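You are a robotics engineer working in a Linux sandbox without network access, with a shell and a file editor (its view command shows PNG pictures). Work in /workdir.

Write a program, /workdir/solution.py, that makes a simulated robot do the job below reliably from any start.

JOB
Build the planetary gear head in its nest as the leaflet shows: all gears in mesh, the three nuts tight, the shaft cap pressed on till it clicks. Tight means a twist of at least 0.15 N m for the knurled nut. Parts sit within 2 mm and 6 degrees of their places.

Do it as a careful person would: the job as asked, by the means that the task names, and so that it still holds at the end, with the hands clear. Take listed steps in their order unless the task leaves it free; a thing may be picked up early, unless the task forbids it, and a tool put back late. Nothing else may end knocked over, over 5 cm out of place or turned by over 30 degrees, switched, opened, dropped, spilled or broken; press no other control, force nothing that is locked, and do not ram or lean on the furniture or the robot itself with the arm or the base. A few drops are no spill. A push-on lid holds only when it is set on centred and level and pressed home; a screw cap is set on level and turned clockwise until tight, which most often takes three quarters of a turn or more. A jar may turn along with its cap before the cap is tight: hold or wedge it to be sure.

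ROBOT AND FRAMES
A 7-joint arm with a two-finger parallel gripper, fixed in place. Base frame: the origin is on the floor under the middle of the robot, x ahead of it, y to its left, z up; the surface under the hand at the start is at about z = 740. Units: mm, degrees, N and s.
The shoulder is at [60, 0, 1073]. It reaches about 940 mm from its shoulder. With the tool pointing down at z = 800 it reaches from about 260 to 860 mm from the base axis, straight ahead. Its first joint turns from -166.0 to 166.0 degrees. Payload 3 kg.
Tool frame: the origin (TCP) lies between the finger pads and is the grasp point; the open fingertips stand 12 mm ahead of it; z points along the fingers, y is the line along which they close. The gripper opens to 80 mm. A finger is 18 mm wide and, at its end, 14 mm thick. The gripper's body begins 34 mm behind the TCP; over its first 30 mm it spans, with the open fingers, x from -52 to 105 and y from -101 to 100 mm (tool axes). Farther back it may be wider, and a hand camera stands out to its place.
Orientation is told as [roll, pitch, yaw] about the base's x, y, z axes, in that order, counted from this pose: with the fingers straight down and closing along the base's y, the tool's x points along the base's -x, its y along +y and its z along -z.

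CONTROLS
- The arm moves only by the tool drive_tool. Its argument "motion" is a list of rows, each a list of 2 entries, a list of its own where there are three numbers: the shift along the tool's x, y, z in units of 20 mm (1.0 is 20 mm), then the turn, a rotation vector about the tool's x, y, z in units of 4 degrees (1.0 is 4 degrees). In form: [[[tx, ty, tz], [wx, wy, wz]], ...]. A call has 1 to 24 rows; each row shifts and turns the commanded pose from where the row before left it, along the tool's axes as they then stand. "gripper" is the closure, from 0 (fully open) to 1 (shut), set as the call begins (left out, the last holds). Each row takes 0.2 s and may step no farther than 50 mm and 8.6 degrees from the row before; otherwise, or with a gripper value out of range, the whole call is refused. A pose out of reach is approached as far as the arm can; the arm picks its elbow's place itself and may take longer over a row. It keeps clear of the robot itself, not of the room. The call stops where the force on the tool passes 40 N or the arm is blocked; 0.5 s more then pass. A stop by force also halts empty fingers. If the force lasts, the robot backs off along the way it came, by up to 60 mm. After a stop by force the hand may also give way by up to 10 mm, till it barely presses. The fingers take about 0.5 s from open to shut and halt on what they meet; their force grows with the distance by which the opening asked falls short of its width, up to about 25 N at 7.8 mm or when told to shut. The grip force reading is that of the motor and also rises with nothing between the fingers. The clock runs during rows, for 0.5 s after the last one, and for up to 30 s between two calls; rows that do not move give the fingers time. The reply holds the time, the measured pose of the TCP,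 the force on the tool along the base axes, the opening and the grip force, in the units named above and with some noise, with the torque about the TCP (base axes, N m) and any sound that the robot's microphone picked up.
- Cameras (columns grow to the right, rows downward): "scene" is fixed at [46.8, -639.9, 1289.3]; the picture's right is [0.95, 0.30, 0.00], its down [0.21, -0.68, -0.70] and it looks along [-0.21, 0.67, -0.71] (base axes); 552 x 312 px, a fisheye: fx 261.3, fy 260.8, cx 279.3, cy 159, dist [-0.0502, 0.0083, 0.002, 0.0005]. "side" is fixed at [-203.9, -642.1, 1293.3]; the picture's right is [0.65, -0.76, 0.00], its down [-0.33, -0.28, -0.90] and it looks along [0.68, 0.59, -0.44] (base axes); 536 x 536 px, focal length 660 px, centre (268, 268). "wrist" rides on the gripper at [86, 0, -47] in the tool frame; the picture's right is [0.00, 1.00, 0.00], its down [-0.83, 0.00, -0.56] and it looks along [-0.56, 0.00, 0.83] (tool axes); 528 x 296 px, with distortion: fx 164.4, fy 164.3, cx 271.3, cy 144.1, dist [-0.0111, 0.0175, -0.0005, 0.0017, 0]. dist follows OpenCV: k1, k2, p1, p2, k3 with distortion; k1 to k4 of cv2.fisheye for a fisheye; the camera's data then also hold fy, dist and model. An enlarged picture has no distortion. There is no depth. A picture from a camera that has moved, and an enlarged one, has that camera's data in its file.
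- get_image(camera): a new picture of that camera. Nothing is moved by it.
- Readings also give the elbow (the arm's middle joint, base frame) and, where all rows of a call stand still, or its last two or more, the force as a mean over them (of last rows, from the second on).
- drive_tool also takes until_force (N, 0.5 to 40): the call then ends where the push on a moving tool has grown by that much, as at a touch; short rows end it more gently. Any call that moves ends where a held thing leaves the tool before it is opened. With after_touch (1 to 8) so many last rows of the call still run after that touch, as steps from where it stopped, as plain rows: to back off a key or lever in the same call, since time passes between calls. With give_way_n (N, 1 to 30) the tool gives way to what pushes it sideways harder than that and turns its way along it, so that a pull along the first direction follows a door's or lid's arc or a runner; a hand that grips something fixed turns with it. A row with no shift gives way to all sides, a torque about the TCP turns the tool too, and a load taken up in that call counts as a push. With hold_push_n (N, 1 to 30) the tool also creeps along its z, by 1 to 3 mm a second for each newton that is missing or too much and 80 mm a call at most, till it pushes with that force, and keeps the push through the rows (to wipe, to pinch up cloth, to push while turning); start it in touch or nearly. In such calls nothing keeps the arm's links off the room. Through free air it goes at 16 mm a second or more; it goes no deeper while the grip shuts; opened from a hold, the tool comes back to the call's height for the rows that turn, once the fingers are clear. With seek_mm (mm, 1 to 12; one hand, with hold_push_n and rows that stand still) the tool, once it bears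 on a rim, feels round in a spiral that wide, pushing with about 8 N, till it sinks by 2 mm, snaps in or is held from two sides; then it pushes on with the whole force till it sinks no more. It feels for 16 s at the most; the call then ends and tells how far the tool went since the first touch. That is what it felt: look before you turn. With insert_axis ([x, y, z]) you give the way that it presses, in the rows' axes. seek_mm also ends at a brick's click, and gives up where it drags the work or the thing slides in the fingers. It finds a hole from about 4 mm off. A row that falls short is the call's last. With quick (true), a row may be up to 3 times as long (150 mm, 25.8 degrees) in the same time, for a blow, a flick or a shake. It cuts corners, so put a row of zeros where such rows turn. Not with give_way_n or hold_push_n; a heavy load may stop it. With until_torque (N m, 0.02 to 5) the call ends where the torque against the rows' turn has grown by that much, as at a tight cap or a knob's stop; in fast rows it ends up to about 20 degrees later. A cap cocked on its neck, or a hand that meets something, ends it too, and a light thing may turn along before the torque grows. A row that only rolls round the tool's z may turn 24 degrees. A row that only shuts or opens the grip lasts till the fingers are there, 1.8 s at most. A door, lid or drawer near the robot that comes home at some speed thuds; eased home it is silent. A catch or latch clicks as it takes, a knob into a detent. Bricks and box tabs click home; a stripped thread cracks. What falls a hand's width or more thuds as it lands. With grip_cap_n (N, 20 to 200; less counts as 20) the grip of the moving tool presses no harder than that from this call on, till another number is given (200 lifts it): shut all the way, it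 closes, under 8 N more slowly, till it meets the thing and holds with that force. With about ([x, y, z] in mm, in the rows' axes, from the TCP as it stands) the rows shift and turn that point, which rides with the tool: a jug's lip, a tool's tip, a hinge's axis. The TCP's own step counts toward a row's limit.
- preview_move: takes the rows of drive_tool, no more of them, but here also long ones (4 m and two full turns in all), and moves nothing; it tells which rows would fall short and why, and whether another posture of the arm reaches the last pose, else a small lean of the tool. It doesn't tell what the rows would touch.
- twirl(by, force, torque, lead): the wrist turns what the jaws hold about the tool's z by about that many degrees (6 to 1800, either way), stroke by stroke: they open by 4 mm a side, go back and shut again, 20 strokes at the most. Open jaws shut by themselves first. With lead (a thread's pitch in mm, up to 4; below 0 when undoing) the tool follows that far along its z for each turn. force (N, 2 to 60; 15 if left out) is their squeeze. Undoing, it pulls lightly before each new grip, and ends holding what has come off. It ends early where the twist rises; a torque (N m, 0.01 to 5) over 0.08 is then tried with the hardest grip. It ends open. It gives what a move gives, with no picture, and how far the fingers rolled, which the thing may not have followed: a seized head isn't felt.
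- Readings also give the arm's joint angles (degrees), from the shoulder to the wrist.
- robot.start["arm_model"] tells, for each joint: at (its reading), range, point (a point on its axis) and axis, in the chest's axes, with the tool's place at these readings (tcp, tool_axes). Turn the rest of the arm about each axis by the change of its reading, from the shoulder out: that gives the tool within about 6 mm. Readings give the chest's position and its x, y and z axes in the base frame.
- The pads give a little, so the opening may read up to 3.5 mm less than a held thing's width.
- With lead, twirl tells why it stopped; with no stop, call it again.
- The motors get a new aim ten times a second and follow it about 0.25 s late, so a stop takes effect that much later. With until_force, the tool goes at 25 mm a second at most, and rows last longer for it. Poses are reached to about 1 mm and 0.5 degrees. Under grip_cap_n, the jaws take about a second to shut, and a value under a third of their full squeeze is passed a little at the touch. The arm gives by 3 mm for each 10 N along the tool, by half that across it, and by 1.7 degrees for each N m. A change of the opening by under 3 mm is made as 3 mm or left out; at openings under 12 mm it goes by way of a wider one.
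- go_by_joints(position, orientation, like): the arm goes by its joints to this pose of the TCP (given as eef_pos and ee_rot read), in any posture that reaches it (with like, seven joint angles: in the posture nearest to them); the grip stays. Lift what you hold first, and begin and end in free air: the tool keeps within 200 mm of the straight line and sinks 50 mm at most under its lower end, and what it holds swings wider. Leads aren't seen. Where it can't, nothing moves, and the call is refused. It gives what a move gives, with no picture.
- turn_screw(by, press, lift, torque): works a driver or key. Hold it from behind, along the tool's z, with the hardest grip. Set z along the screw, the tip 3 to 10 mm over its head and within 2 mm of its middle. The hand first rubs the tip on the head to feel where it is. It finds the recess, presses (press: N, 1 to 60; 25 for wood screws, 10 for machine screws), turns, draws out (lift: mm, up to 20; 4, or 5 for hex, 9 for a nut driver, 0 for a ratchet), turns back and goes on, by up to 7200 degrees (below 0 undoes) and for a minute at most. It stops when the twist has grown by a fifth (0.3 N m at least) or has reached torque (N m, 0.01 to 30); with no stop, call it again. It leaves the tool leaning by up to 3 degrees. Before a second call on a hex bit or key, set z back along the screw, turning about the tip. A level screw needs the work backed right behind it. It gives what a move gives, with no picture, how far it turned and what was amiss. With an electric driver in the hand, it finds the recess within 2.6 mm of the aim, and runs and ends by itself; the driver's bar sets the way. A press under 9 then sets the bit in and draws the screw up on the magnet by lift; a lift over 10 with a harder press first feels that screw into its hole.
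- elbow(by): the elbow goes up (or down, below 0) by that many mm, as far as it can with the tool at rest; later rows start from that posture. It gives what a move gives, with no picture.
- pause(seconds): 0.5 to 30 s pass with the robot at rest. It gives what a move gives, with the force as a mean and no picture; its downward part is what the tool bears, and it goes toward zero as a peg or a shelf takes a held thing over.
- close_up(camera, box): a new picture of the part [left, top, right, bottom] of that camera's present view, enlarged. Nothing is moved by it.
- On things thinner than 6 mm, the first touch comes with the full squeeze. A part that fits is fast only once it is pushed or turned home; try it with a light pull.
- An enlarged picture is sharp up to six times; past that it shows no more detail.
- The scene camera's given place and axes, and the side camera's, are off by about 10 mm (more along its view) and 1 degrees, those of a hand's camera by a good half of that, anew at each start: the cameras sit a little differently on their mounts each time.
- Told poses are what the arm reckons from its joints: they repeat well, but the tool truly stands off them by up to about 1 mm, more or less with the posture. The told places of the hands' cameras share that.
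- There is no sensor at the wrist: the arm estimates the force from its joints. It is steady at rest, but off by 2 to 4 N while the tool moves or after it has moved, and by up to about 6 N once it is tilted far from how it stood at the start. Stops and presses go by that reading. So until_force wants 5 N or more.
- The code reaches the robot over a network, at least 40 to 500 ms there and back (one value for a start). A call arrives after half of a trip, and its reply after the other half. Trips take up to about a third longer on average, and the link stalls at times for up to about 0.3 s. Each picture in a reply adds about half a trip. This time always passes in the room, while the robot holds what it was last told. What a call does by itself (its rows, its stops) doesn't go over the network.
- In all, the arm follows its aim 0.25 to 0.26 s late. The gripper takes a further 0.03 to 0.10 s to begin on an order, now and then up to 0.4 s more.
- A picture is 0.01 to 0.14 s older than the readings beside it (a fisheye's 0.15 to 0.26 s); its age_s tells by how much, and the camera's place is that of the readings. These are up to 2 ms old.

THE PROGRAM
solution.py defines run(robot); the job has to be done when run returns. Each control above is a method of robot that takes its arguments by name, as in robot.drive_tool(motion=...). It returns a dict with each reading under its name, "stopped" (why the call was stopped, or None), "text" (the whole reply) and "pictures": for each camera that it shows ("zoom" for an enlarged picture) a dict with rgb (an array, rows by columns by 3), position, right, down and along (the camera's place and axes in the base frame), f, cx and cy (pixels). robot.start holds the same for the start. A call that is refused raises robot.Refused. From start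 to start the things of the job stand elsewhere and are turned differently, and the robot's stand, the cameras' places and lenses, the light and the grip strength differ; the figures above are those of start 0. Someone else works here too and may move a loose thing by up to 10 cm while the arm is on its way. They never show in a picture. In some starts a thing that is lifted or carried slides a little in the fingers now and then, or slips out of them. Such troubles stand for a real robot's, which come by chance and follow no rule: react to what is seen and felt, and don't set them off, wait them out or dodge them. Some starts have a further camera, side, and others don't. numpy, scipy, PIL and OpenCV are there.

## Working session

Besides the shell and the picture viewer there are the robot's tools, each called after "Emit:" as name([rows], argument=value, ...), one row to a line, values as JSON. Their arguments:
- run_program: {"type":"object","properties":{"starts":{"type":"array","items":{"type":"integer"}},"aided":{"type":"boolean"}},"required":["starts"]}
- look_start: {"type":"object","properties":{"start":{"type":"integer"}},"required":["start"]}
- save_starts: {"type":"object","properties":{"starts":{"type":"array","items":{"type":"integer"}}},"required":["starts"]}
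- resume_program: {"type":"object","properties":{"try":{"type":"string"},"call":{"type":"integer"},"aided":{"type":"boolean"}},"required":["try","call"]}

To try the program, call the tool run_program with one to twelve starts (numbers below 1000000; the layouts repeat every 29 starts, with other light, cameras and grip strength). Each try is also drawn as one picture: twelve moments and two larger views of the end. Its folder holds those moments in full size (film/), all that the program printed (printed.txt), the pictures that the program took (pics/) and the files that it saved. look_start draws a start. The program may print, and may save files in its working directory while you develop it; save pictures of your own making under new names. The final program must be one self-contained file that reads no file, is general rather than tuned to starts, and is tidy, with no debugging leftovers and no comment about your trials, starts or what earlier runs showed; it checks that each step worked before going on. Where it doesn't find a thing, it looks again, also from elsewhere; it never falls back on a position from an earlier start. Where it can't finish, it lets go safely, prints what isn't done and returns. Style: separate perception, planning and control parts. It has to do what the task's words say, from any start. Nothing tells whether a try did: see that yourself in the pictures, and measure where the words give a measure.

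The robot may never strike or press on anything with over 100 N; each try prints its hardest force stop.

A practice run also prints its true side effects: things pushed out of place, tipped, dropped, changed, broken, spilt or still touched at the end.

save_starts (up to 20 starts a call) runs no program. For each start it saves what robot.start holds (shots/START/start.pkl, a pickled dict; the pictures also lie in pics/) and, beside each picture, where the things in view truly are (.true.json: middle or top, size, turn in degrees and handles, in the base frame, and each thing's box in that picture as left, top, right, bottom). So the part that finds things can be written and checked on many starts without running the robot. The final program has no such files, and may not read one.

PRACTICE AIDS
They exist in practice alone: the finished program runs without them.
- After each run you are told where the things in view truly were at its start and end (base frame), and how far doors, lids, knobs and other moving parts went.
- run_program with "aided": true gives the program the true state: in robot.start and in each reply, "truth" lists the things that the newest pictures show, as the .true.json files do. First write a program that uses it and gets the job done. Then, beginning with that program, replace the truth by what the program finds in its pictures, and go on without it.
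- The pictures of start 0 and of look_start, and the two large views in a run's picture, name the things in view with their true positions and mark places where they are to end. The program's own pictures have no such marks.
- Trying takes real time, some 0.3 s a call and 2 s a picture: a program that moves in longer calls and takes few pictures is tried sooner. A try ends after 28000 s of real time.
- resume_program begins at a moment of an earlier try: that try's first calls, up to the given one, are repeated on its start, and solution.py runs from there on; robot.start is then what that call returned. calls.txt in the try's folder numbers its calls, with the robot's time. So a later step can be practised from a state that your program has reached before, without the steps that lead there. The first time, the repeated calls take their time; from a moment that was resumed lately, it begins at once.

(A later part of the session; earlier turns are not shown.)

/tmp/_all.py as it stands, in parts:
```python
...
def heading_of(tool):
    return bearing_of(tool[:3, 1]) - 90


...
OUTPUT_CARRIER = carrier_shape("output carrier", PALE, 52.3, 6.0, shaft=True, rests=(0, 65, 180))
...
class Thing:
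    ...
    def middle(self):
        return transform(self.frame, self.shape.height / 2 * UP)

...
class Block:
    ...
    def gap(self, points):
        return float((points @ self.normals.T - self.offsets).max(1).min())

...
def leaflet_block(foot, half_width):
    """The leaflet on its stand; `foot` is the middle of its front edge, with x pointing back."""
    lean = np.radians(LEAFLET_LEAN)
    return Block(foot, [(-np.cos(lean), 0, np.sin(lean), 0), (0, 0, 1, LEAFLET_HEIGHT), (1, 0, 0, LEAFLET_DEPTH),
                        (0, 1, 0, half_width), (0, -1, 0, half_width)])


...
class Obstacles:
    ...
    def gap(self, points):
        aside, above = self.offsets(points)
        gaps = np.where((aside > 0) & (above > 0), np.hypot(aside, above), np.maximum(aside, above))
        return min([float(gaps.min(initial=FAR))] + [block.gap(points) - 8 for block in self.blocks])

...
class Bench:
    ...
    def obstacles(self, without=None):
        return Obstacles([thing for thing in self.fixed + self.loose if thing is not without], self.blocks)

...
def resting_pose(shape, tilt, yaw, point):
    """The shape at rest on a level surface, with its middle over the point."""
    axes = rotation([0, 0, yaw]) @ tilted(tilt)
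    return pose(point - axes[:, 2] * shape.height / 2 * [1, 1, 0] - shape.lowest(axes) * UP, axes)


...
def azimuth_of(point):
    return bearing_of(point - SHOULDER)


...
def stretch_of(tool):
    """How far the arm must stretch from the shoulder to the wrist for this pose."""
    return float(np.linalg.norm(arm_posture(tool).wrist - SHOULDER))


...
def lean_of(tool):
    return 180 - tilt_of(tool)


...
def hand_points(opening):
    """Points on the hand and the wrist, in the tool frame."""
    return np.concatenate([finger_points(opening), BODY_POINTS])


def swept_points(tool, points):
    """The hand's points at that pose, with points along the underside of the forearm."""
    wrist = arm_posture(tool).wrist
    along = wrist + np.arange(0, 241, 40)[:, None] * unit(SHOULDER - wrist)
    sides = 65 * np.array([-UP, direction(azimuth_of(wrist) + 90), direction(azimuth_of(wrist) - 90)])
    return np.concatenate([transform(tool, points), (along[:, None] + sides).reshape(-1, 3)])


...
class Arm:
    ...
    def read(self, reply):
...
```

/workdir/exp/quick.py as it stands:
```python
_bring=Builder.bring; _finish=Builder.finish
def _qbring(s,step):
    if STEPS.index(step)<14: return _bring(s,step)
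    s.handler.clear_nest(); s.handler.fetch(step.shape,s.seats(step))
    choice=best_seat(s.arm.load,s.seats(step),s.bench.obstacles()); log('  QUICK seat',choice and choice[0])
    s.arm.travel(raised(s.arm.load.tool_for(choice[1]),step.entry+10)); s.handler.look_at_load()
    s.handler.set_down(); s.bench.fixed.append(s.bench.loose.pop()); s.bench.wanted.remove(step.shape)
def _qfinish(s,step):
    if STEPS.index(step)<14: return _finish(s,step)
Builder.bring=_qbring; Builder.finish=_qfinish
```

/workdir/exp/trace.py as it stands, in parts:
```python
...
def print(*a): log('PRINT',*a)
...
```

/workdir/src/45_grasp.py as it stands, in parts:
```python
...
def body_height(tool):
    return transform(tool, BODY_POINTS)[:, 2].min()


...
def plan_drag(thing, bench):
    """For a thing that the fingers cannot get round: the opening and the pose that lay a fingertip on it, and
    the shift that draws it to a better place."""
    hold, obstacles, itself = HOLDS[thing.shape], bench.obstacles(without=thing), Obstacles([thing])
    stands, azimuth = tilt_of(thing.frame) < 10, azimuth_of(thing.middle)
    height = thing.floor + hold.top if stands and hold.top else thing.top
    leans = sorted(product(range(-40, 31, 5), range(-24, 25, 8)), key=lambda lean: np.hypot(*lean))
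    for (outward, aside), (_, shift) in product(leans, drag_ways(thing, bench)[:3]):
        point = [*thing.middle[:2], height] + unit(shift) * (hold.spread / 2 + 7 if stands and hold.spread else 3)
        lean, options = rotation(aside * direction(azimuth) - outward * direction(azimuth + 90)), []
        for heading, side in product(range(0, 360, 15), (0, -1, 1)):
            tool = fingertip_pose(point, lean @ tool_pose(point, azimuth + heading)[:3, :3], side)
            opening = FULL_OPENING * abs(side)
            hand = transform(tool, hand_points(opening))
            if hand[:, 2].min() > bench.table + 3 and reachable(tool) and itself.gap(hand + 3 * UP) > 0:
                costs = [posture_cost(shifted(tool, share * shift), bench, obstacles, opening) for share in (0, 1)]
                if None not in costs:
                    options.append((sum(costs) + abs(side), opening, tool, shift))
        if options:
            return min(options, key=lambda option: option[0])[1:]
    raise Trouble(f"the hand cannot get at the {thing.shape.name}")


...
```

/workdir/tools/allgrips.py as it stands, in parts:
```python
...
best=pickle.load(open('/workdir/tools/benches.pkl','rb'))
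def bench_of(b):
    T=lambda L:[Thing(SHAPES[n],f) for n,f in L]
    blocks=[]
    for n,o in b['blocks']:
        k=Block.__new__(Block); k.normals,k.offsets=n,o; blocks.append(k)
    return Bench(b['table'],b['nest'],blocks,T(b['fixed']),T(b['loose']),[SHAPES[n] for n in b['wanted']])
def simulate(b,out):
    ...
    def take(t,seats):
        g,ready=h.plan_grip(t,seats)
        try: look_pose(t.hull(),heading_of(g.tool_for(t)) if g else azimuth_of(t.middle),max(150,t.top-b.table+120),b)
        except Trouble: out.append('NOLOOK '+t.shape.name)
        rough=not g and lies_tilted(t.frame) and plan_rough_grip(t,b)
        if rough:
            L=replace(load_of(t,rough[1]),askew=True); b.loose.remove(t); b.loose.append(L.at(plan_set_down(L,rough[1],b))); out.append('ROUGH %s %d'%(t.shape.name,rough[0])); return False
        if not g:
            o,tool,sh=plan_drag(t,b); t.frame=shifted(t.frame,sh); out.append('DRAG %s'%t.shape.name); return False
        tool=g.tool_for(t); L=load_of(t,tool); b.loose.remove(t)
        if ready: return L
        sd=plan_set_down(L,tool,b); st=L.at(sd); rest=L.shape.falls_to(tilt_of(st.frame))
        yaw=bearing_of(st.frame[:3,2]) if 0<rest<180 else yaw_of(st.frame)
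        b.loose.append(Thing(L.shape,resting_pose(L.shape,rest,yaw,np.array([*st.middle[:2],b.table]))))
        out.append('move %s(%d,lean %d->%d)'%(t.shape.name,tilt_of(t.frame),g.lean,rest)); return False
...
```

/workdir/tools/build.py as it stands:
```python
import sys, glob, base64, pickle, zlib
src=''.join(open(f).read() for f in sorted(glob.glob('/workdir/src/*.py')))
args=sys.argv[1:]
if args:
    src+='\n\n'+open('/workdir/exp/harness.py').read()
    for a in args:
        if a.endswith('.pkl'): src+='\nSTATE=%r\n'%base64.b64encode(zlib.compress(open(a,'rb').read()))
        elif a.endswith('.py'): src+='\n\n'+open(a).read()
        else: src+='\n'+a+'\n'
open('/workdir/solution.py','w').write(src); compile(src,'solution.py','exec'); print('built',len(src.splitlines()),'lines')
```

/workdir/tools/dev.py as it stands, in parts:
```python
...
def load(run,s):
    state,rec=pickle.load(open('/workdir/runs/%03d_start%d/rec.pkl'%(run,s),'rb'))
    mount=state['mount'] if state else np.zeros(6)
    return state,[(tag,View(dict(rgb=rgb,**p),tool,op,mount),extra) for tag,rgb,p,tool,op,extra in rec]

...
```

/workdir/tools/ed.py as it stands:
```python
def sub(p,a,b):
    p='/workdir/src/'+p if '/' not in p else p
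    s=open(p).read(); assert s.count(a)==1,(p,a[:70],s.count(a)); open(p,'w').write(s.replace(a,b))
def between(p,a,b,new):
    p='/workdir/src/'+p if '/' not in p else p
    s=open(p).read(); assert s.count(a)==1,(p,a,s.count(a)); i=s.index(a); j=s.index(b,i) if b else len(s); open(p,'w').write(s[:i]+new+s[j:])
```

```bash
cd /workdir; cat > tools/allgrips2.py <<'E'
_n=__name__; __name__='x'
exec(open('/workdir/tools/allgrips.py').read()); __name__=_n
W=pickle.load(open('/workdir/tools/leaflets.pkl','rb'))
from multiprocessing import Pool
def job(k):
    b=bench_of(best[k][1]); out=[]; t0=time.time()
    if k in W: b.blocks=[b.blocks[0],leaflet_block(*W[k])]
    if k==8: b.loose=[Thing(OUTPUT_CARRIER,resting_pose(OUTPUT_CARRIER,64,-37,np.array([*t.middle[:2],b.table]))) if t.shape is OUTPUT_CARRIER else t for t in b.loose]
    try: simulate(b,out)
    except Trouble as e: out.append('TROUBLE %s'%e)
    return '%d (%.0fs) %s'%(k,time.time()-t0,'; '.join(out))
with Pool(2) as p:
    for o in p.imap(job,[int(a) for a in sys.argv[1:]] or sorted(best)): print(o,flush=True)
E
OMP_NUM_THREADS=1 timeout 570 python3 tools/allgrips2.py
```

```text
0 (12s) 
1 (13s) move tall ring gear(0,lean 22->0); move steel planet gear(0,lean 14->0)
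2 (18s) move bearing(0,lean -10->0); DRAG output carrier; move output carrier(64,lean 26->0); move input pinion(0,lean 8->0)
3 (13s) move steel planet gear(0,lean -52->0); move bearing(0,lean 8->0)
4 (19s) move output carrier(0,lean 0->0); move tall ring gear(0,lean 8->0); move nylon planet gear(0,lean 8->0); (no input pinion); move knurled nut(0,lean 14->0)
5 (9s) TROUBLE the hand cannot get at the steel planet gear
6 (10s) move shaft cap(0,lean 8->0)
7 (25s) 
8 (27s) DRAG bearing; ROUGH output carrier 29; move output carrier(64,lean 0->0); TROUBLE the hand cannot get at the steel planet gear
9 (9s) move steel planet gear(0,lean 22->0)
11 (12s) move output flange(0,lean 14->0); move output carrier(64,lean -26->0); move knurled nut(0,lean 8->0)
12 (13s) (no steel planet gear); move nylon planet gear(0,lean 8->0); move nylon planet gear(0,lean 8->0); move knurled nut(0,lean 14->0); move knurled nut(0,lean 18->0)
13 (14s) move output carrier(64,lean -10->0); move steel planet gear(0,lean -18->0); move nylon planet gear(0,lean 8->0)
14 (10s) 
15 (18s) move output carrier(0,lean 0->0); move steel planet gear(0,lean 8->0); TROUBLE the hand cannot get at the knurled nut
17 (53s) move steel planet gear(0,lean -42->0); move stage carrier(0,lean -10->0); (no input pinion)
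19 (11s) 
20 (12s) move steel planet gear(0,lean 14->0); move input flange(0,lean -47->0)
21 (14s) move output carrier(0,lean 14->0); move nylon planet gear(0,lean -34->0); move nylon planet gear(0,lean -26->0); move knurled nut(0,lean 22->0)
23 (14s) move output carrier(0,lean 0->0); move nylon planet gear(0,lean 8->0); move nylon planet gear(0,lean 14->0); move bearing(0,lean 8->0)
28 (12s) move steel planet gear(0,lean -34->0); move nylon planet gear(0,lean 8->0); ROUGH input pinion 57; move input pinion(97,lean 22->0)
```

```bash
cd /workdir; python3 - <<'E'
exec(open('/workdir/tools/ed.py').read())
sub('45_grasp.py','product(range(-40, 31, 5), range(-24, 25, 8))','product(range(-20, 57, 4), range(-40, 41, 8))')
sub('/workdir/tools/allgrips.py',"out.append('DRAG %s'%t.shape.name)","out.append('DRAG %s open %d lean %d heading %d stretch %d gap %.1f body %d'%(t.shape.name,o,lean_of(tool),heading_of(tool)-azimuth_of(tool[:3,3]),stretch_of(tool),b.obstacles(without=t).gap(swept_points(tool,hand_points(o))),body_height(tool)-b.table))")
E
OMP_NUM_THREADS=1 timeout 570 python3 tools/allgrips2.py 5 8 15 2
```

```text
5 (21s) DRAG steel planet gear open 80 lean 36 heading -197 stretch 715 gap 11.4 body 40; move steel planet gear(0,lean -34->0); DRAG short ring gear open 0 lean 0 heading 26 stretch 439 gap 14.0 body 64; move knurled nut(0,lean 18->0)
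8 (45s) DRAG bearing open 80 lean 0 heading -320 stretch 412 gap 17.9 body 55; ROUGH output carrier 29; move output carrier(64,lean 0->0); DRAG steel planet gear open 80 lean 46 heading -127 stretch 714 gap 4.2 body 7; move steel planet gear(0,lean 14->0); move nylon planet gear(0,lean 22->0); move input pinion(0,lean 8->0); move input flange(0,lean 26->0)
15 (25s) move output carrier(0,lean 0->0); move steel planet gear(0,lean 8->0); DRAG knurled nut open 80 lean 50 heading -262 stretch 715 gap 4.1 body 6; move knurled nut(0,lean -34->0)
2 (16s) move bearing(0,lean -10->0); DRAG output carrier open 80 lean 0 heading 39 stretch 327 gap 13.1 body 98; move output carrier(64,lean 26->0); move input pinion(0,lean 8->0)
```

```bash
cd /workdir; cat tools/drops.py; python3 tools/drops.py 29 | cut -c1-200
```

```text
import glob,re,sys,numpy as np
for f in sorted(glob.glob('/workdir/runs/0[2-9]*_start*/out.txt')):
    if int(f.split('/')[-2][:3])<int(sys.argv[1]): continue
    L=open(f).read().split('\n'); nest=None; last=None; tg=None; step=''
    for i,l in enumerate(L):
        m=re.match(r'  cal .*\] \[([-\d.]+) ([-\d.]+) [\d.]+\] yaw',l)
        if m: nest=np.array([float(m[1]),float(m[2])])
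        if l.startswith('==== STEP'): step=l[10:].split(' call')[0]
        m=re.match(r' +[#.](\d+) .* t(\d+) \[([^\]]*)\]',l)
        if m:
            last=(int(m[1]),int(m[2]),np.array(m[3].split(),float))
            if 'gripp=1 ' in l: tg=last
        if l.startswith('PRINT') and 'slipped' in l and nest is not None:
            print(f.split('/')[-2],step,'call',last[0],'dt',last[1]-tg[1],'to nest %.0f'%np.linalg.norm(last[2][:2]-nest),'z',last[2][2],'from %.0f'%np.linalg.norm(tg[2][:2]-nest))
029_start0 bearing/0 call 118 dt 14 to nest 2 z 811.9 from 124
029_start21 steel planet gear/2 call 269 dt 3 to nest 425 z 824.7 from 425
030_start21 tall ring gear/0 call 193 dt 3 to nest 263 z 856.6 from 263
030_start21 knurled nut/0 call 555 dt 5 to nest 167 z 799.0 from 89
030_start21 knurled nut/1 call 601 dt 1 to nest 200 z 775.0 from 200
030_start7 nylon planet gear/1 call 654 dt 8 to nest 25 z 880.8 from 182
031_start0 knurled nut/0 call 290 dt 4 to nest 274 z 879.5 from 325
031_start21 short ring gear/0 call 409 dt 4 to nest 357 z 874.8 from 357
031_start3 knurled nut/0 call 320 dt 5 to nest 192 z 880.7 from 279
031_start3 knurled nut/0 call 387 dt 5 to nest 160 z 840.9 from 144
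037_start0 short ring gear/0 call 308 dt 1 to nest 203 z 772.3 from 203
037_start0 short ring gear/0 call 329 dt 3 to nest 195 z 841.3 from 195
037_start0 bearing/0 call 688 dt 3 to nest 419 z 818.2 from 419
037_start21 knurled nut/0 call 538 dt 5 to nest 112 z 838.1 from 89
037_start21 knurled nut/1 call 614 dt 6 to nest 45 z 880.6 from 192
037_start21 knurled nut/1 call 674 dt 5 to nest 72 z 900.1 from 217
037_start3 steel planet gear/1 call 256 dt 3 to nest 271 z 822.4 from 271
037_start3 steel planet gear/2 call 302 dt 1 to nest 441 z 771.5 from 441
037_start62 output carrier/0 call 175 dt 3 to nest 315 z 846.3 from 315
037_start7 nylon planet gear/1 call 386 dt 6 to nest 101 z 876.5 from 358
038_start104 short ring gear/0 call 401 dt 4 to nest 190 z 840.0 from 190
038_start110 stage carrier/0 call 307 dt 4 to nest 202 z 876.1 from 202
038_start110 input pinion/0 call 496 dt 3 to nest 488 z 853.1 from 488
038_start110 knurled nut/1 call 616 dt 11 to nest 183 z 880.4 from 187
038_start110 knurled nut/1 call 639 dt 3 to nest 380 z 831.7 from 380
038_start110 knurled nut/1 call 658 dt 3 to nest 196 z 800.8 from 196
038_start110 knurled nut/2 call 792 dt 3 to nest 289 z 801.5 from 290
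```

```bash
cd /workdir; python3 tools/build.py exp/trace.py exp/quick.py "Builder.ATTEMPTS=5" && python3 -m pyflakes solution.py 2>/dev/null | head; python3 -c "
import ast;ast.parse(open('/workdir/solution.py').read())"
```

```text
built 2742 lines
```

Emit:
run_program(starts=[124,131,118,120,126,132,134,138,140,141,142,128])

```text
start 124: the program ran to its end; ended at 1379 s after 710 calls; force stops 0; side effects: none; picture: runs/039_start124/film.png
truly, at the start (base frame, mm): output flange middle [182.0, 416.0, 776.0], turned -31.0 degrees; gear head bearing middle [8.0, 621.0, 745.0], turned 32.0 degrees; gear head bearing middle [282.0, 475.0, 745.0], turned -88.0 degrees; output carrier middle [350.0, 537.0, 759.0], turned 79.0 degrees; stage carrier middle [217.0, 290.0, 755.0], turned -10.0 degrees; tall ring gear middle [245.0, 622.0, 755.0], turned 58.0 degrees; short ring gear middle [584.0, 321.0, 749.0], turned -44.0 degrees; steel planet gear middle [245.0, 814.0, 746.0], turned 112.0 degrees; steel planet gear middle [140.0, 567.0, 746.0], turned 10.0 degrees; steel planet gear middle [131.0, 658.0, 746.0], turned 35.0 degrees; nylon planet gear middle [413.0, 368.0, 746.0], turned -12.0 degrees; nylon planet gear middle [637.0, 186.0, 746.0], turned -159.0 degrees; nylon planet gear middle [492.0, 377.0, 746.0], turned -105.0 degrees; input pinion middle [422.0, 488.0, 763.0], turned 49.0 degrees; input flange middle [821.0, 408.0, 749.0], turned 80.0 degrees; knurled nut middle [451.0, 131.0, 748.0], turned 20.0 degrees
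truly, at the end (base frame, mm): output flange middle [327.0, 389.0, 810.0], turned -75.0 degrees; gear head bearing middle [176.0, 530.0, 745.0], turned 19.0 degrees; output carrier middle [326.0, 396.0, 781.0], turned 105.0 degrees; stage carrier middle [326.0, 396.0, 816.0], turned -18.0 degrees; tall ring gear middle [327.0, 389.0, 797.0], turned -75.0 degrees; short ring gear middle [327.0, 389.0, 822.0], turned -75.0 degrees; steel planet gear middle [340.0, 410.0, 807.0], turned -49.0 degrees; steel planet gear middle [306.0, 402.0, 807.0], turned 24.0 degrees; nylon planet gear middle [307.0, 403.0, 825.0], turned -87.0 degrees; nylon planet gear middle [330.0, 376.0, 825.0], turned -123.0 degrees; nylon planet gear middle [341.0, 410.0, 825.0], turned -95.0 degrees; input pinion middle [326.0, 395.0, 842.0], turned 72.0 degrees; input flange middle [319.0, 398.0, 841.0], turned 165.0 degrees; knurled nut middle [489.0, 305.0, 748.0], turned 40.0 degrees; knurled nut middle [374.0, 220.0, 748.0], turned -110.0 degrees; knurled nut middle [150.0, 418.0, 748.0], turned 160.0 degrees

start 131: the program ran to its end; ended at 2537 s after 993 calls; force stops 0; side effects: none; picture: runs/039_start131/film.png
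truly, at the start (base frame, mm): output flange middle [452.0, 589.0, 776.0], turned -145.0 degrees; gear head bearing middle [106.0, 674.0, 745.0], turned 73.0 degrees; gear head bearing middle [281.0, 569.0, 745.0], turned -9.0 degrees; output carrier middle [392.0, 397.0, 778.0], turned -147.0 degrees; stage carrier middle [569.0, 230.0, 755.0], turned -126.0 degrees; tall ring gear middle [205.0, 744.0, 755.0], turned 84.0 degrees; short ring gear middle [537.0, 443.0, 749.0], turned 165.0 degrees; steel planet gear middle [82.0, 799.0, 746.0], turned -26.0 degrees; steel planet gear middle [31.0, 624.0, 746.0], turned -123.0 degrees; steel planet gear middle [185.0, 543.0, 746.0], turned 71.0 degrees; nylon planet gear middle [283.0, 495.0, 746.0], turned -155.0 degrees; nylon planet gear middle [486.0, 183.0, 746.0], turned -109.0 degrees; nylon planet gear middle [414.0, 237.0, 746.0], turned 147.0 degrees; input pinion middle [704.0, 167.0, 763.0], turned 147.0 degrees; input flange middle [684.0, 333.0, 749.0], turned 138.0 degrees; knurled nut middle [439.0, 355.0, 748.0], turned -80.0 degrees
truly, at the end (base frame, mm): output flange middle [398.0, 460.0, 810.0], turned -75.0 degrees; gear head bearing middle [106.0, 674.0, 745.0], turned 73.0 degrees; gear head bearing middle [396.0, 466.0, 790.0], turned -9.0 degrees; output carrier middle [396.0, 467.0, 781.0], turned -137.0 degrees; stage carrier middle [397.0, 466.0, 816.0], turned -127.0 degrees; tall ring gear middle [401.0, 471.0, 797.0], turned 45.0 degrees; short ring gear middle [389.0, 468.0, 822.0], turned 165.0 degrees; steel planet gear middle [400.0, 446.0, 807.0], turned -68.0 degrees; steel planet gear middle [376.0, 473.0, 807.0], turned -140.0 degrees; steel planet gear middle [410.0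, 481.0, 807.0], turned 44.0 degrees; nylon planet gear middle [409.0, 482.0, 825.0], turned 157.0 degrees; nylon planet gear middle [405.0, 448.0, 826.0], turned -71.0 degrees; nylon planet gear middle [377.0, 468.0, 825.0], turned -167.0 degrees; input pinion middle [396.0, 467.0, 842.0], turned -176.0 degrees; input flange middle [389.0, 468.0, 841.0], turned 165.0 degrees; knurled nut middle [558.0, 374.0, 748.0], turned -89.0 degrees

start 118: the program ran to its end; ended at 1387 s after 706 calls; force stops 0; side effects: none; picture: runs/039_start118/film.png
truly, at the start (base frame, mm): output flange middle [334.0, 132.0, 776.0], turned -68.0 degrees; gear head bearing middle [554.0, 486.0, 745.0], turned 84.0 degrees; gear head bearing middle [330.0, 36.0, 745.0], turned -165.0 degrees; output carrier middle [490.0, 93.0, 759.0], turned 80.0 degrees; stage carrier middle [427.0, -136.0, 755.0], turned 56.0 degrees; tall ring gear middle [713.0, 295.0, 755.0], turned 132.0 degrees; short ring gear middle [595.0, -147.0, 749.0], turned -166.0 degrees; steel planet gear middle [582.0, 230.0, 746.0], turned 178.0 degrees; steel planet gear middle [639.0, 396.0, 746.0], turned -51.0 degrees; steel planet gear middle [538.0, 376.0, 746.0], turned -75.0 degrees; nylon planet gear middle [387.0, -347.0, 746.0], turned -95.0 degrees; nylon planet gear middle [589.0, -11.0, 746.0], turned 125.0 degrees; nylon planet gear middle [472.0, -260.0, 746.0], turned 73.0 degrees; input pinion middle [376.0, -36.0, 763.0], turned -67.0 degrees; input flange middle [623.0, -288.0, 749.0], turned 57.0 degrees; knurled nut middle [318.0, -166.0, 748.0], turned 107.0 degrees
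truly, at the end (base frame, mm): output flange middle [457.0, -6.0, 810.0], turned -120.0 degrees; gear head bearing middle [511.0, -241.0, 745.0], turned 10.0 degrees; gear head bearing middle [460.0, 0.0, 790.0], turned -75.0 degrees; output carrier middle [460.0, 0.0, 781.0], turned 61.0 degrees; stage carrier middle [460.0, 0.0, 816.0], turned 68.0 degrees; tall ring gear middle [457.0, 6.0, 797.0], turned 120.0 degrees; short ring gear middle [457.0, -6.0, 822.0], turned -120.0 degrees; steel planet gear middle [481.0, 1.0, 807.0], turned 164.0 degrees; steel planet gear middle [451.0, -18.0, 807.0], turned -98.0 degrees; steel planet gear middle [450.0, 17.0, 807.0], turned -75.0 degrees; nylon planet gear middle [453.0, -18.0, 825.0], turned -62.0 degrees; nylon planet gear middle [481.0, 3.0, 825.0], turned 129.0 degrees; nylon planet gear middle [448.0, 17.0, 825.0], turned 156.0 degrees; input pinion middle [461.0, 1.0, 842.0], turned -85.0 degrees; input flange middle [457.0, 6.0, 841.0], turned 120.0 degrees; knurled nut middle [430.0, 179.0, 748.0], turned 163.0 degrees

start 120: the program ran to its end; ended at 1528 s after 760 calls; force stops 2, the hardest at 40 N; side effects: none; picture: runs/039_start120/film.png
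truly, at the start (base frame, mm): output flange middle [288.0, 475.0, 776.0], turned 123.0 degrees; gear head bearing middle [261.0, 582.0, 745.0], turned 126.0 degrees; gear head bearing middle [452.0, 643.0, 745.0], turned -3.0 degrees; output carrier middle [384.0, 335.0, 778.0], turned 142.0 degrees; stage carrier middle [610.0, 377.0, 755.0], turned -55.0 degrees; tall ring gear middle [163.0, 818.0, 755.0], turned 81.0 degrees; short ring gear middle [519.0, 447.0, 749.0], turned -68.0 degrees; steel planet gear middle [157.0, 542.0, 746.0], turned -177.0 degrees; steel planet gear middle [167.0, 472.0, 746.0], turned -150.0 degrees; steel planet gear middle [58.0, 614.0, 746.0], turned -169.0 degrees; nylon planet gear middle [639.0, 86.0, 746.0], turned -79.0 degrees; nylon planet gear middle [438.0, 285.0, 746.0], turned 48.0 degrees; nylon planet gear middle [844.0, 147.0, 746.0], turned -132.0 degrees; input pinion middle [697.0, 150.0, 763.0], turned 132.0 degrees; input flange middle [645.0, 249.0, 749.0], turned -177.0 degrees; knurled nut middle [472.0, 66.0, 748.0], turned -78.0 degrees
truly, at the end (base frame, mm): output flange middle [401.0, 401.0, 810.0], turned 45.0 degrees; gear head bearing middle [397.0, 396.0, 790.0], turned 112.0 degrees; gear head bearing middle [249.0, 530.0, 745.0], turned 37.0 degrees; output carrier middle [397.0, 396.0, 781.0], turned 110.0 degrees; stage carrier middle [397.0, 396.0, 816.0], turned -23.0 degrees; tall ring gear middle [401.0, 401.0, 797.0], turned 45.0 degrees; short ring gear middle [401.0, 401.0, 822.0], turned 45.0 degrees; steel planet gear middle [376.0, 399.0, 807.0], turned -179.0 degrees; steel planet gear middle [410.0, 411.0, 807.0], turned 158.0 degrees; steel planet gear middle [404.0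, 377.0, 807.0], turned 155.0 degrees; nylon planet gear middle [379.0, 404.0, 825.0], turned -6.0 degrees; nylon planet gear middle [413.0, 408.0, 825.0], turned 36.0 degrees; nylon planet gear middle [399.0, 375.0, 825.0], turned -112.0 degrees; input pinion middle [396.0, 395.0, 842.0], turned 168.0 degrees; input flange middle [389.0, 398.0, 841.0], turned 165.0 degrees; knurled nut middle [219.0, 416.0, 748.0], turned -24.0 degrees

start 126: the program ran to its end; ended at 981 s after 589 calls; force stops 0; side effects: none; picture: runs/039_start126/film.png
truly, at the start (base frame, mm): output flange middle [169.0, 376.0, 776.0], turned -43.0 degrees; gear head bearing middle [122.0, 652.0, 745.0], turned 143.0 degrees; gear head bearing middle [17.0, 653.0, 745.0], turned 1.0 degrees; output carrier middle [444.0, 509.0, 772.0], turned -93.0 degrees; stage carrier middle [235.0, 290.0, 755.0], turned 39.0 degrees; tall ring gear middle [195.0, 743.0, 755.0], turned -68.0 degrees; short ring gear middle [665.0, 315.0, 749.0], turned 130.0 degrees; steel planet gear middle [93.0, 462.0, 746.0], turned -20.0 degrees; steel planet gear middle [60.0, 775.0, 746.0], turned 92.0 degrees; steel planet gear middle [359.0, 585.0, 746.0], turned 89.0 degrees; nylon planet gear middle [470.0, 195.0, 746.0], turned -57.0 degrees; nylon planet gear middle [361.0, 160.0, 746.0], turned -177.0 degrees; nylon planet gear middle [385.0, 246.0, 746.0], turned -82.0 degrees; input pinion middle [350.0, 316.0, 763.0], turned 17.0 degrees; input flange middle [645.0, 45.0, 749.0], turned 156.0 degrees; knurled nut middle [301.0, 213.0, 748.0], turned -21.0 degrees
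truly, at the end (base frame, mm): output flange middle [292.0, 425.0, 810.0], turned -75.0 degrees; gear head bearing middle [290.0, 432.0, 790.0], turned 113.0 degrees; gear head bearing middle [143.0, 564.0, 745.0], turned -8.0 degrees; output carrier middle [290.0, 432.0, 781.0], turned -16.0 degrees; stage carrier middle [289.0, 432.0, 816.0], turned 102.0 degrees; tall ring gear middle [292.0, 425.0, 797.0], turned -75.0 degrees; short ring gear middle [283.0, 433.0, 822.0], turned 165.0 degrees; steel planet gear middle [270.0, 437.0, 807.0], turned -1.0 degrees; steel planet gear middle [295.0, 412.0, 807.0], turned 71.0 degrees; steel planet gear middle [304.0, 446.0, 807.0], turned -4.0 degrees; nylon planet gear middle [293.0, 412.0, 825.0], turned -17.0 degrees; nylon planet gear middle [270.0, 439.0, 825.0], turned -114.0 degrees; nylon planet gear middle [304.0, 446.0, 825.0], turned -75.0 degrees; input pinion middle [290.0, 431.0, 842.0], turned 18.0 degrees; input flange middle [283.0, 433.0, 841.0], turned 165.0 degrees; knurled nut middle [410.0, 296.0, 748.0], turned -25.0 degrees

start 132: the program ran to its end; ended at 1174 s after 648 calls; force stops 0; side effects: none; picture: runs/039_start132/film.png
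truly, at the start (base frame, mm): output flange middle [366.0, 415.0, 776.0], turned 61.0 degrees; gear head bearing middle [528.0, 458.0, 745.0], turned -128.0 degrees; gear head bearing middle [533.0, 251.0, 745.0], turned 163.0 degrees; output carrier middle [584.0, 373.0, 772.0], turned 118.0 degrees; stage carrier middle [460.0, -260.0, 755.0], turned 177.0 degrees; tall ring gear middle [583.0, 54.0, 755.0], turned -168.0 degrees; short ring gear middle [359.0, -365.0, 749.0], turned 175.0 degrees; steel planet gear middle [596.0, 202.0, 746.0], turned 115.0 degrees; steel planet gear middle [309.0, 274.0, 746.0], turned -75.0 degrees; steel planet gear middle [428.0, 221.0, 746.0], turned -11.0 degrees; nylon planet gear middle [388.0, 146.0, 746.0], turned -88.0 degrees; nylon planet gear middle [604.0, -439.0, 746.0], turned 24.0 degrees; nylon planet gear middle [532.0, -486.0, 746.0], turned -153.0 degrees; input pinion middle [290.0, -135.0, 763.0], turned 175.0 degrees; input flange middle [602.0, -241.0, 749.0], turned 74.0 degrees; knurled nut middle [685.0, -419.0, 748.0], turned 10.0 degrees
truly, at the end (base frame, mm): output flange middle [467.0, 0.0, 810.0], turned 0.0 degrees; gear head bearing middle [530.0, -180.0, 745.0], turned 166.0 degrees; gear head bearing middle [460.0, 0.0, 790.0], turned 147.0 degrees; output carrier middle [460.0, -1.0, 781.0], turned 59.0 degrees; stage carrier middle [460.0, -1.0, 816.0], turned 171.0 degrees; tall ring gear middle [457.0, 6.0, 797.0], turned 120.0 degrees; short ring gear middle [457.0, -7.0, 822.0], turned -120.0 degrees; steel planet gear middle [449.0, -18.0, 807.0], turned -117.0 degrees; steel planet gear middle [481.0, -1.0, 807.0], turned -44.0 degrees; nylon planet gear middle [480.0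, -4.0, 825.0], turned -103.0 degrees; nylon planet gear middle [453.0, 18.0, 825.0], turned 111.0 degrees; nylon planet gear middle [447.0, -17.0, 825.0], turned -104.0 degrees; input pinion middle [460.0, -1.0, 842.0], turned 170.0 degrees; input flange middle [457.0, 6.0, 841.0], turned 120.0 degrees; knurled nut middle [430.0, -179.0, 748.0], turned 14.0 degrees; knurled nut middle [431.0, 180.0, 748.0], turned 73.0 degrees

start 134: the program ran to its end; ended at 1188 s after 648 calls; force stops 0; side effects: none; picture: runs/039_start134/film.png
truly, at the start (base frame, mm): output flange middle [331.0, 565.0, 776.0], turned -64.0 degrees; gear head bearing middle [299.0, 679.0, 745.0], turned -6.0 degrees; gear head bearing middle [411.0, 710.0, 745.0], turned -52.0 degrees; output carrier middle [282.0, 410.0, 772.0], turned 144.0 degrees; stage carrier middle [463.0, 614.0, 755.0], turned 131.0 degrees; tall ring gear middle [152.0, 521.0, 755.0], turned 65.0 degrees; short ring gear middle [607.0, 403.0, 749.0], turned 126.0 degrees; steel planet gear middle [222.0, 653.0, 746.0], turned 143.0 degrees; steel planet gear middle [204.0, 722.0, 746.0], turned -96.0 degrees; steel planet gear middle [319.0, 816.0, 746.0], turned -25.0 degrees; nylon planet gear middle [541.0, 492.0, 746.0], turned -3.0 degrees; nylon planet gear middle [710.0, 323.0, 746.0], turned 114.0 degrees; nylon planet gear middle [706.0, 193.0, 746.0], turned 10.0 degrees; input pinion middle [423.0, 243.0, 763.0], turned -84.0 degrees; input flange middle [877.0, 164.0, 749.0], turned -39.0 degrees; knurled nut middle [637.0, 285.0, 748.0], turned 0.0 degrees
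truly, at the end (base frame, mm): output flange middle [433.0, 425.0, 810.0], turned -75.0 degrees; gear head bearing middle [284.0, 565.0, 745.0], turned -13.0 degrees; gear head bearing middle [432.0, 431.0, 790.0], turned -8.0 degrees; output carrier middle [432.0, 432.0, 781.0], turned 103.0 degrees; stage carrier middle [432.0, 431.0, 816.0], turned -142.0 degrees; tall ring gear middle [437.0, 436.0, 797.0], turned 45.0 degrees; short ring gear middle [425.0, 433.0, 822.0], turned 165.0 degrees; steel planet gear middle [447.0, 446.0, 807.0], turned 119.0 degrees; steel planet gear middle [412.0, 437.0, 807.0], turned -96.0 degrees; steel planet gear middle [437.0, 412.0, 807.0], turned -74.0 degrees; nylon planet gear middle [448.0, 444.0, 825.0], turned 35.0 degrees; nylon planet gear middle [413.0, 439.0, 825.0], turned 177.0 degrees; nylon planet gear middle [435.0, 411.0, 825.0], turned 32.0 degrees; input pinion middle [432.0, 431.0, 842.0], turned -77.0 degrees; input flange middle [434.0, 425.0, 841.0], turned -75.0 degrees; knurled nut middle [255.0, 452.0, 748.0], turned 36.0 degrees

start 138: the program ran to its end; ended at 1273 s after 615 calls; force stops 0; side effects: none; picture: runs/039_start138/film.png
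truly, at the start (base frame, mm): output flange middle [234.0, 664.0, 776.0], turned 164.0 degrees; gear head bearing middle [75.0, 477.0, 745.0], turned 176.0 degrees; gear head bearing middle [182.0, 452.0, 745.0], turned 52.0 degrees; output carrier middle [255.0, 529.0, 772.0], turned 123.0 degrees; stage carrier middle [143.0, 384.0, 755.0], turned 130.0 degrees; tall ring gear middle [136.0, 836.0, 755.0], turned -89.0 degrees; short ring gear middle [400.0, 498.0, 749.0], turned -179.0 degrees; steel planet gear middle [92.0, 694.0, 746.0], turned -14.0 degrees; steel planet gear middle [135.0, 565.0, 746.0], turned -48.0 degrees; steel planet gear middle [24.0, 745.0, 746.0], turned -48.0 degrees; nylon planet gear middle [268.0, 304.0, 746.0], turned 104.0 degrees; nylon planet gear middle [461.0, 182.0, 746.0], turned -150.0 degrees; nylon planet gear middle [553.0, 159.0, 746.0], turned 140.0 degrees; input pinion middle [659.0, 321.0, 763.0], turned -149.0 degrees; input flange middle [503.0, 381.0, 749.0], turned 145.0 degrees; knurled nut middle [555.0, 214.0, 748.0], turned -55.0 degrees
truly, at the end (base frame, mm): output flange middle [319.0, 397.0, 810.0], turned 165.0 degrees; gear head bearing middle [177.0, 530.0, 745.0], turned 163.0 degrees; gear head bearing middle [326.0, 396.0, 790.0], turned 52.0 degrees; output carrier middle [326.0, 396.0, 781.0], turned 106.0 degrees; stage carrier middle [325.0, 396.0, 816.0], turned 113.0 degrees; tall ring gear middle [327.0, 389.0, 797.0], turned -75.0 degrees; short ring gear middle [327.0, 389.0, 822.0], turned -75.0 degrees; steel planet gear middle [306.0, 401.0, 807.0], turned -29.0 degrees; steel planet gear middle [339.0, 411.0, 807.0], turned -103.0 degrees; steel planet gear middle [331.0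, 376.0, 807.0], turned -103.0 degrees; nylon planet gear middle [338.0, 412.0, 825.0], turned 77.0 degrees; nylon planet gear middle [305.0, 398.0, 825.0], turned -114.0 degrees; nylon planet gear middle [333.0, 377.0, 825.0], turned 170.0 degrees; input pinion middle [326.0, 396.0, 842.0], turned -124.0 degrees; input flange middle [319.0, 397.0, 841.0], turned 165.0 degrees; knurled nut middle [150.0, 417.0, 748.0], turned -6.0 degrees

start 140: the program ran to its end; ended at 1187 s after 644 calls; force stops 0; side effects: none; picture: runs/039_start140/film.png
truly, at the start (base frame, mm): output flange middle [200.0, 490.0, 776.0], turned 175.0 degrees; gear head bearing middle [6.0, 596.0, 745.0], turned -29.0 degrees; gear head bearing middle [89.0, 810.0, 745.0], turned 23.0 degrees; output carrier middle [389.0, 516.0, 772.0], turned -96.0 degrees; stage carrier middle [191.0, 333.0, 755.0], turned 44.0 degrees; tall ring gear middle [221.0, 779.0, 755.0], turned -136.0 degrees; short ring gear middle [509.0, 372.0, 749.0], turned 146.0 degrees; steel planet gear middle [132.0, 392.0, 746.0], turned 86.0 degrees; steel planet gear middle [121.0, 629.0, 746.0], turned 149.0 degrees; steel planet gear middle [83.0, 564.0, 746.0], turned -1.0 degrees; nylon planet gear middle [368.0, 178.0, 746.0], turned -27.0 degrees; nylon planet gear middle [783.0, 367.0, 746.0], turned 18.0 degrees; nylon planet gear middle [564.0, 182.0, 746.0], turned -143.0 degrees; input pinion middle [395.0, 266.0, 763.0], turned 73.0 degrees; input flange middle [771.0, 87.0, 749.0], turned -136.0 degrees; knurled nut middle [684.0, 196.0, 748.0], turned 168.0 degrees
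truly, at the end (base frame, mm): output flange middle [319.0, 398.0, 810.0], turned 165.0 degrees; gear head bearing middle [326.0, 396.0, 790.0], turned -59.0 degrees; gear head bearing middle [177.0, 531.0, 745.0], turned 9.0 degrees; output carrier middle [326.0, 396.0, 781.0], turned -14.0 degrees; stage carrier middle [326.0, 396.0, 816.0], turned -8.0 degrees; tall ring gear middle [319.0, 398.0, 797.0], turned 165.0 degrees; short ring gear middle [319.0, 398.0, 822.0], turned 164.0 degrees; steel planet gear middle [340.0, 411.0, 807.0], turned 41.0 degrees; steel planet gear middle [331.0, 377.0, 807.0], turned 113.0 degrees; steel planet gear middle [306.0, 401.0, 807.0], turned -5.0 degrees; nylon planet gear middle [338.0, 412.0, 825.0], turned -20.0 degrees; nylon planet gear middle [334.0, 378.0, 825.0], turned 28.0 degrees; nylon planet gear middle [306.0, 399.0, 825.0], turned -90.0 degrees; input pinion middle [326.0, 397.0, 842.0], turned 85.0 degrees; input flange middle [327.0, 389.0, 841.0], turned -75.0 degrees; knurled nut middle [375.0, 218.0, 748.0], turned -173.0 degrees

start 141: the program ran to its end; ended at 1176 s after 665 calls; force stops 0; side effects: none; picture: runs/039_start141/film.png
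truly, at the start (base frame, mm): output flange middle [316.0, 615.0, 776.0], turned -43.0 degrees; gear head bearing middle [112.0, 372.0, 745.0], turned -67.0 degrees; gear head bearing middle [163.0, 724.0, 745.0], turned 116.0 degrees; output carrier middle [418.0, 410.0, 772.0], turned 9.0 degrees; stage carrier middle [258.0, 349.0, 755.0], turned 147.0 degrees; tall ring gear middle [3.0, 564.0, 755.0], turned -150.0 degrees; short ring gear middle [605.0, -23.0, 749.0], turned -55.0 degrees; steel planet gear middle [175.0, 542.0, 746.0], turned 45.0 degrees; steel planet gear middle [133.0, 485.0, 746.0], turned -149.0 degrees; steel planet gear middle [156.0, 643.0, 746.0], turned 174.0 degrees; nylon planet gear middle [769.0, 123.0, 746.0], turned 57.0 degrees; nylon planet gear middle [613.0, 120.0, 746.0], turned 147.0 degrees; nylon planet gear middle [843.0, 201.0, 746.0], turned 85.0 degrees; input pinion middle [484.0, 441.0, 763.0], turned 142.0 degrees; input flange middle [687.0, 205.0, 749.0], turned 173.0 degrees; knurled nut middle [519.0, 375.0, 748.0], turned -12.0 degrees
truly, at the end (base frame, mm): output flange middle [398.0, 319.0, 810.0], turned -75.0 degrees; gear head bearing middle [397.0, 325.0, 790.0], turned -82.0 degrees; gear head bearing middle [248.0, 459.0, 745.0], turned 109.0 degrees; output carrier middle [396.0, 325.0, 781.0], turned -13.0 degrees; stage carrier middle [396.0, 325.0, 816.0], turned 114.0 degrees; tall ring gear middle [390.0, 327.0, 797.0], turned 165.0 degrees; short ring gear middle [401.0, 330.0, 822.0], turned 45.0 degrees; steel planet gear middle [377.0, 330.0, 807.0], turned 64.0 degrees; steel planet gear middle [410.0, 340.0, 807.0], turned 161.0 degrees; steel planet gear middle [402.0,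 306.0, 807.0], turned 136.0 degrees; nylon planet gear middle [376.0, 327.0, 825.0], turned 125.0 degrees; nylon planet gear middle [408.0, 341.0, 825.0], turned 173.0 degrees; nylon planet gear middle [404.0, 307.0, 825.0], turned 101.0 degrees; input pinion middle [396.0, 325.0, 842.0], turned 144.0 degrees; input flange middle [390.0, 327.0, 841.0], turned 165.0 degrees; knurled nut middle [560.0, 234.0, 748.0], turned -2.0 degrees

start 142: the program ran to its end; ended at 905 s after 488 calls; force stops 0; side effects: none; picture: runs/039_start142/film.png
truly, at the start (base frame, mm): output flange middle [282.0, 438.0, 776.0], turned -126.0 degrees; gear head bearing middle [165.0, 711.0, 745.0], turned 25.0 degrees; gear head bearing middle [82.0, 507.0, 745.0], turned 10.0 degrees; output carrier middle [474.0, 443.0, 772.0], turned 60.0 degrees; stage carrier middle [324.0, 242.0, 755.0], turned 151.0 degrees; tall ring gear middle [335.0, 686.0, 755.0], turned 100.0 degrees; short ring gear middle [557.0, 326.0, 749.0], turned 141.0 degrees; steel planet gear middle [253.0, 553.0, 746.0], turned -16.0 degrees; steel planet gear middle [148.0, 331.0, 746.0], turned 28.0 degrees; steel planet gear middle [318.0, 558.0, 746.0], turned -77.0 degrees; nylon planet gear middle [619.0, 72.0, 746.0], turned 111.0 degrees; nylon planet gear middle [831.0, 85.0, 746.0], turned -84.0 degrees; nylon planet gear middle [490.0, 141.0, 746.0], turned 168.0 degrees; input pinion middle [613.0, 381.0, 763.0], turned 126.0 degrees; input flange middle [679.0, 218.0, 749.0], turned -71.0 degrees; knurled nut middle [559.0, 183.0, 748.0], turned -25.0 degrees
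truly, at the end (base frame, mm): output flange middle [389.0, 327.0, 810.0], turned 164.0 degrees; gear head bearing middle [165.0, 711.0, 745.0], turned 25.0 degrees; gear head bearing middle [396.0, 325.0, 790.0], turned -23.0 degrees; output carrier middle [396.0, 325.0, 781.0], turned 73.0 degrees; stage carrier middle [204.0, 361.0, 755.0], turned -152.0 degrees; tall ring gear middle [401.0, 330.0, 797.0], turned 44.0 degrees; short ring gear middle [557.0, 326.0, 749.0], turned 141.0 degrees; steel planet gear middle [390.0, 306.0, 807.0], turned 8.0 degrees; steel planet gear middle [382.0, 340.0, 807.0], turned 101.0 degrees; steel planet gear middle [415.0, 329.0, 807.0], turned -42.0 degrees; nylon planet gear middle [619.0, 72.0, 746.0], turned 111.0 degrees; nylon planet gear middle [831.0, 85.0, 746.0], turned -84.0 degrees; nylon planet gear middle [490.0, 141.0, 746.0], turned 168.0 degrees; input pinion middle [613.0, 381.0, 763.0], turned 126.0 degrees; input flange middle [679.0, 218.0, 749.0], turned -71.0 degrees; knurled nut middle [559.0, 183.0, 748.0], turned -25.0 degrees

start 128: the program ran to its end; ended at 1261 s after 722 calls; force stops 0; side effects: none; picture: runs/039_start128/film.png
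truly, at the start (base frame, mm): output flange middle [417.0, 303.0, 776.0], turned 130.0 degrees; gear head bearing middle [653.0, -5.0, 745.0], turned -63.0 degrees; gear head bearing middle [528.0, 312.0, 745.0], turned -105.0 degrees; output carrier middle [488.0, 510.0, 772.0], turned -27.0 degrees; stage carrier middle [545.0, -70.0, 755.0], turned 85.0 degrees; tall ring gear middle [740.0, 361.0, 755.0], turned 14.0 degrees; short ring gear middle [615.0, -205.0, 749.0], turned 144.0 degrees; steel planet gear middle [398.0, 411.0, 746.0], turned -46.0 degrees; steel planet gear middle [547.0, 147.0, 746.0], turned -144.0 degrees; steel planet gear middle [632.0, 264.0, 746.0], turned 47.0 degrees; nylon planet gear middle [338.0, -62.0, 746.0], turned 73.0 degrees; nylon planet gear middle [473.0, -393.0, 746.0], turned 129.0 degrees; nylon planet gear middle [497.0, -474.0, 746.0], turned 63.0 degrees; input pinion middle [792.0, -256.0, 763.0], turned 130.0 degrees; input flange middle [345.0, -289.0, 749.0], turned 130.0 degrees; knurled nut middle [791.0, -415.0, 748.0], turned 28.0 degrees
truly, at the end (base frame, mm): output flange middle [457.0, 6.0, 810.0], turned 120.0 degrees; gear head bearing middle [460.0, 0.0, 790.0], turned -48.0 degrees; gear head bearing middle [530.0, -200.0, 745.0], turned -158.0 degrees; output carrier middle [460.0, 0.0, 781.0], turned -59.0 degrees; stage carrier middle [461.0, 0.0, 816.0], turned -57.0 degrees; tall ring gear middle [467.0, 0.0, 797.0], turned 0.0 degrees; short ring gear middle [457.0, 6.0, 822.0], turned 120.0 degrees; steel planet gear middle [450.0, -18.0, 807.0], turned -98.0 degrees; steel planet gear middle [480.0, 0.0, 807.0], turned 168.0 degrees; steel planet gear middle [450.0, 17.0,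 807.0], turned 48.0 degrees; nylon planet gear middle [481.0, 1.0, 825.0], turned 65.0 degrees; nylon planet gear middle [450.0, 17.0, 825.0], turned -145.0 degrees; nylon planet gear middle [451.0, -19.0, 825.0], turned 112.0 degrees; input pinion middle [459.0, -1.0, 842.0], turned 116.0 degrees; input flange middle [457.0, 6.0, 841.0], turned 120.0 degrees; knurled nut middle [432.0, -180.0, 748.0], turned 34.0 degrees
```

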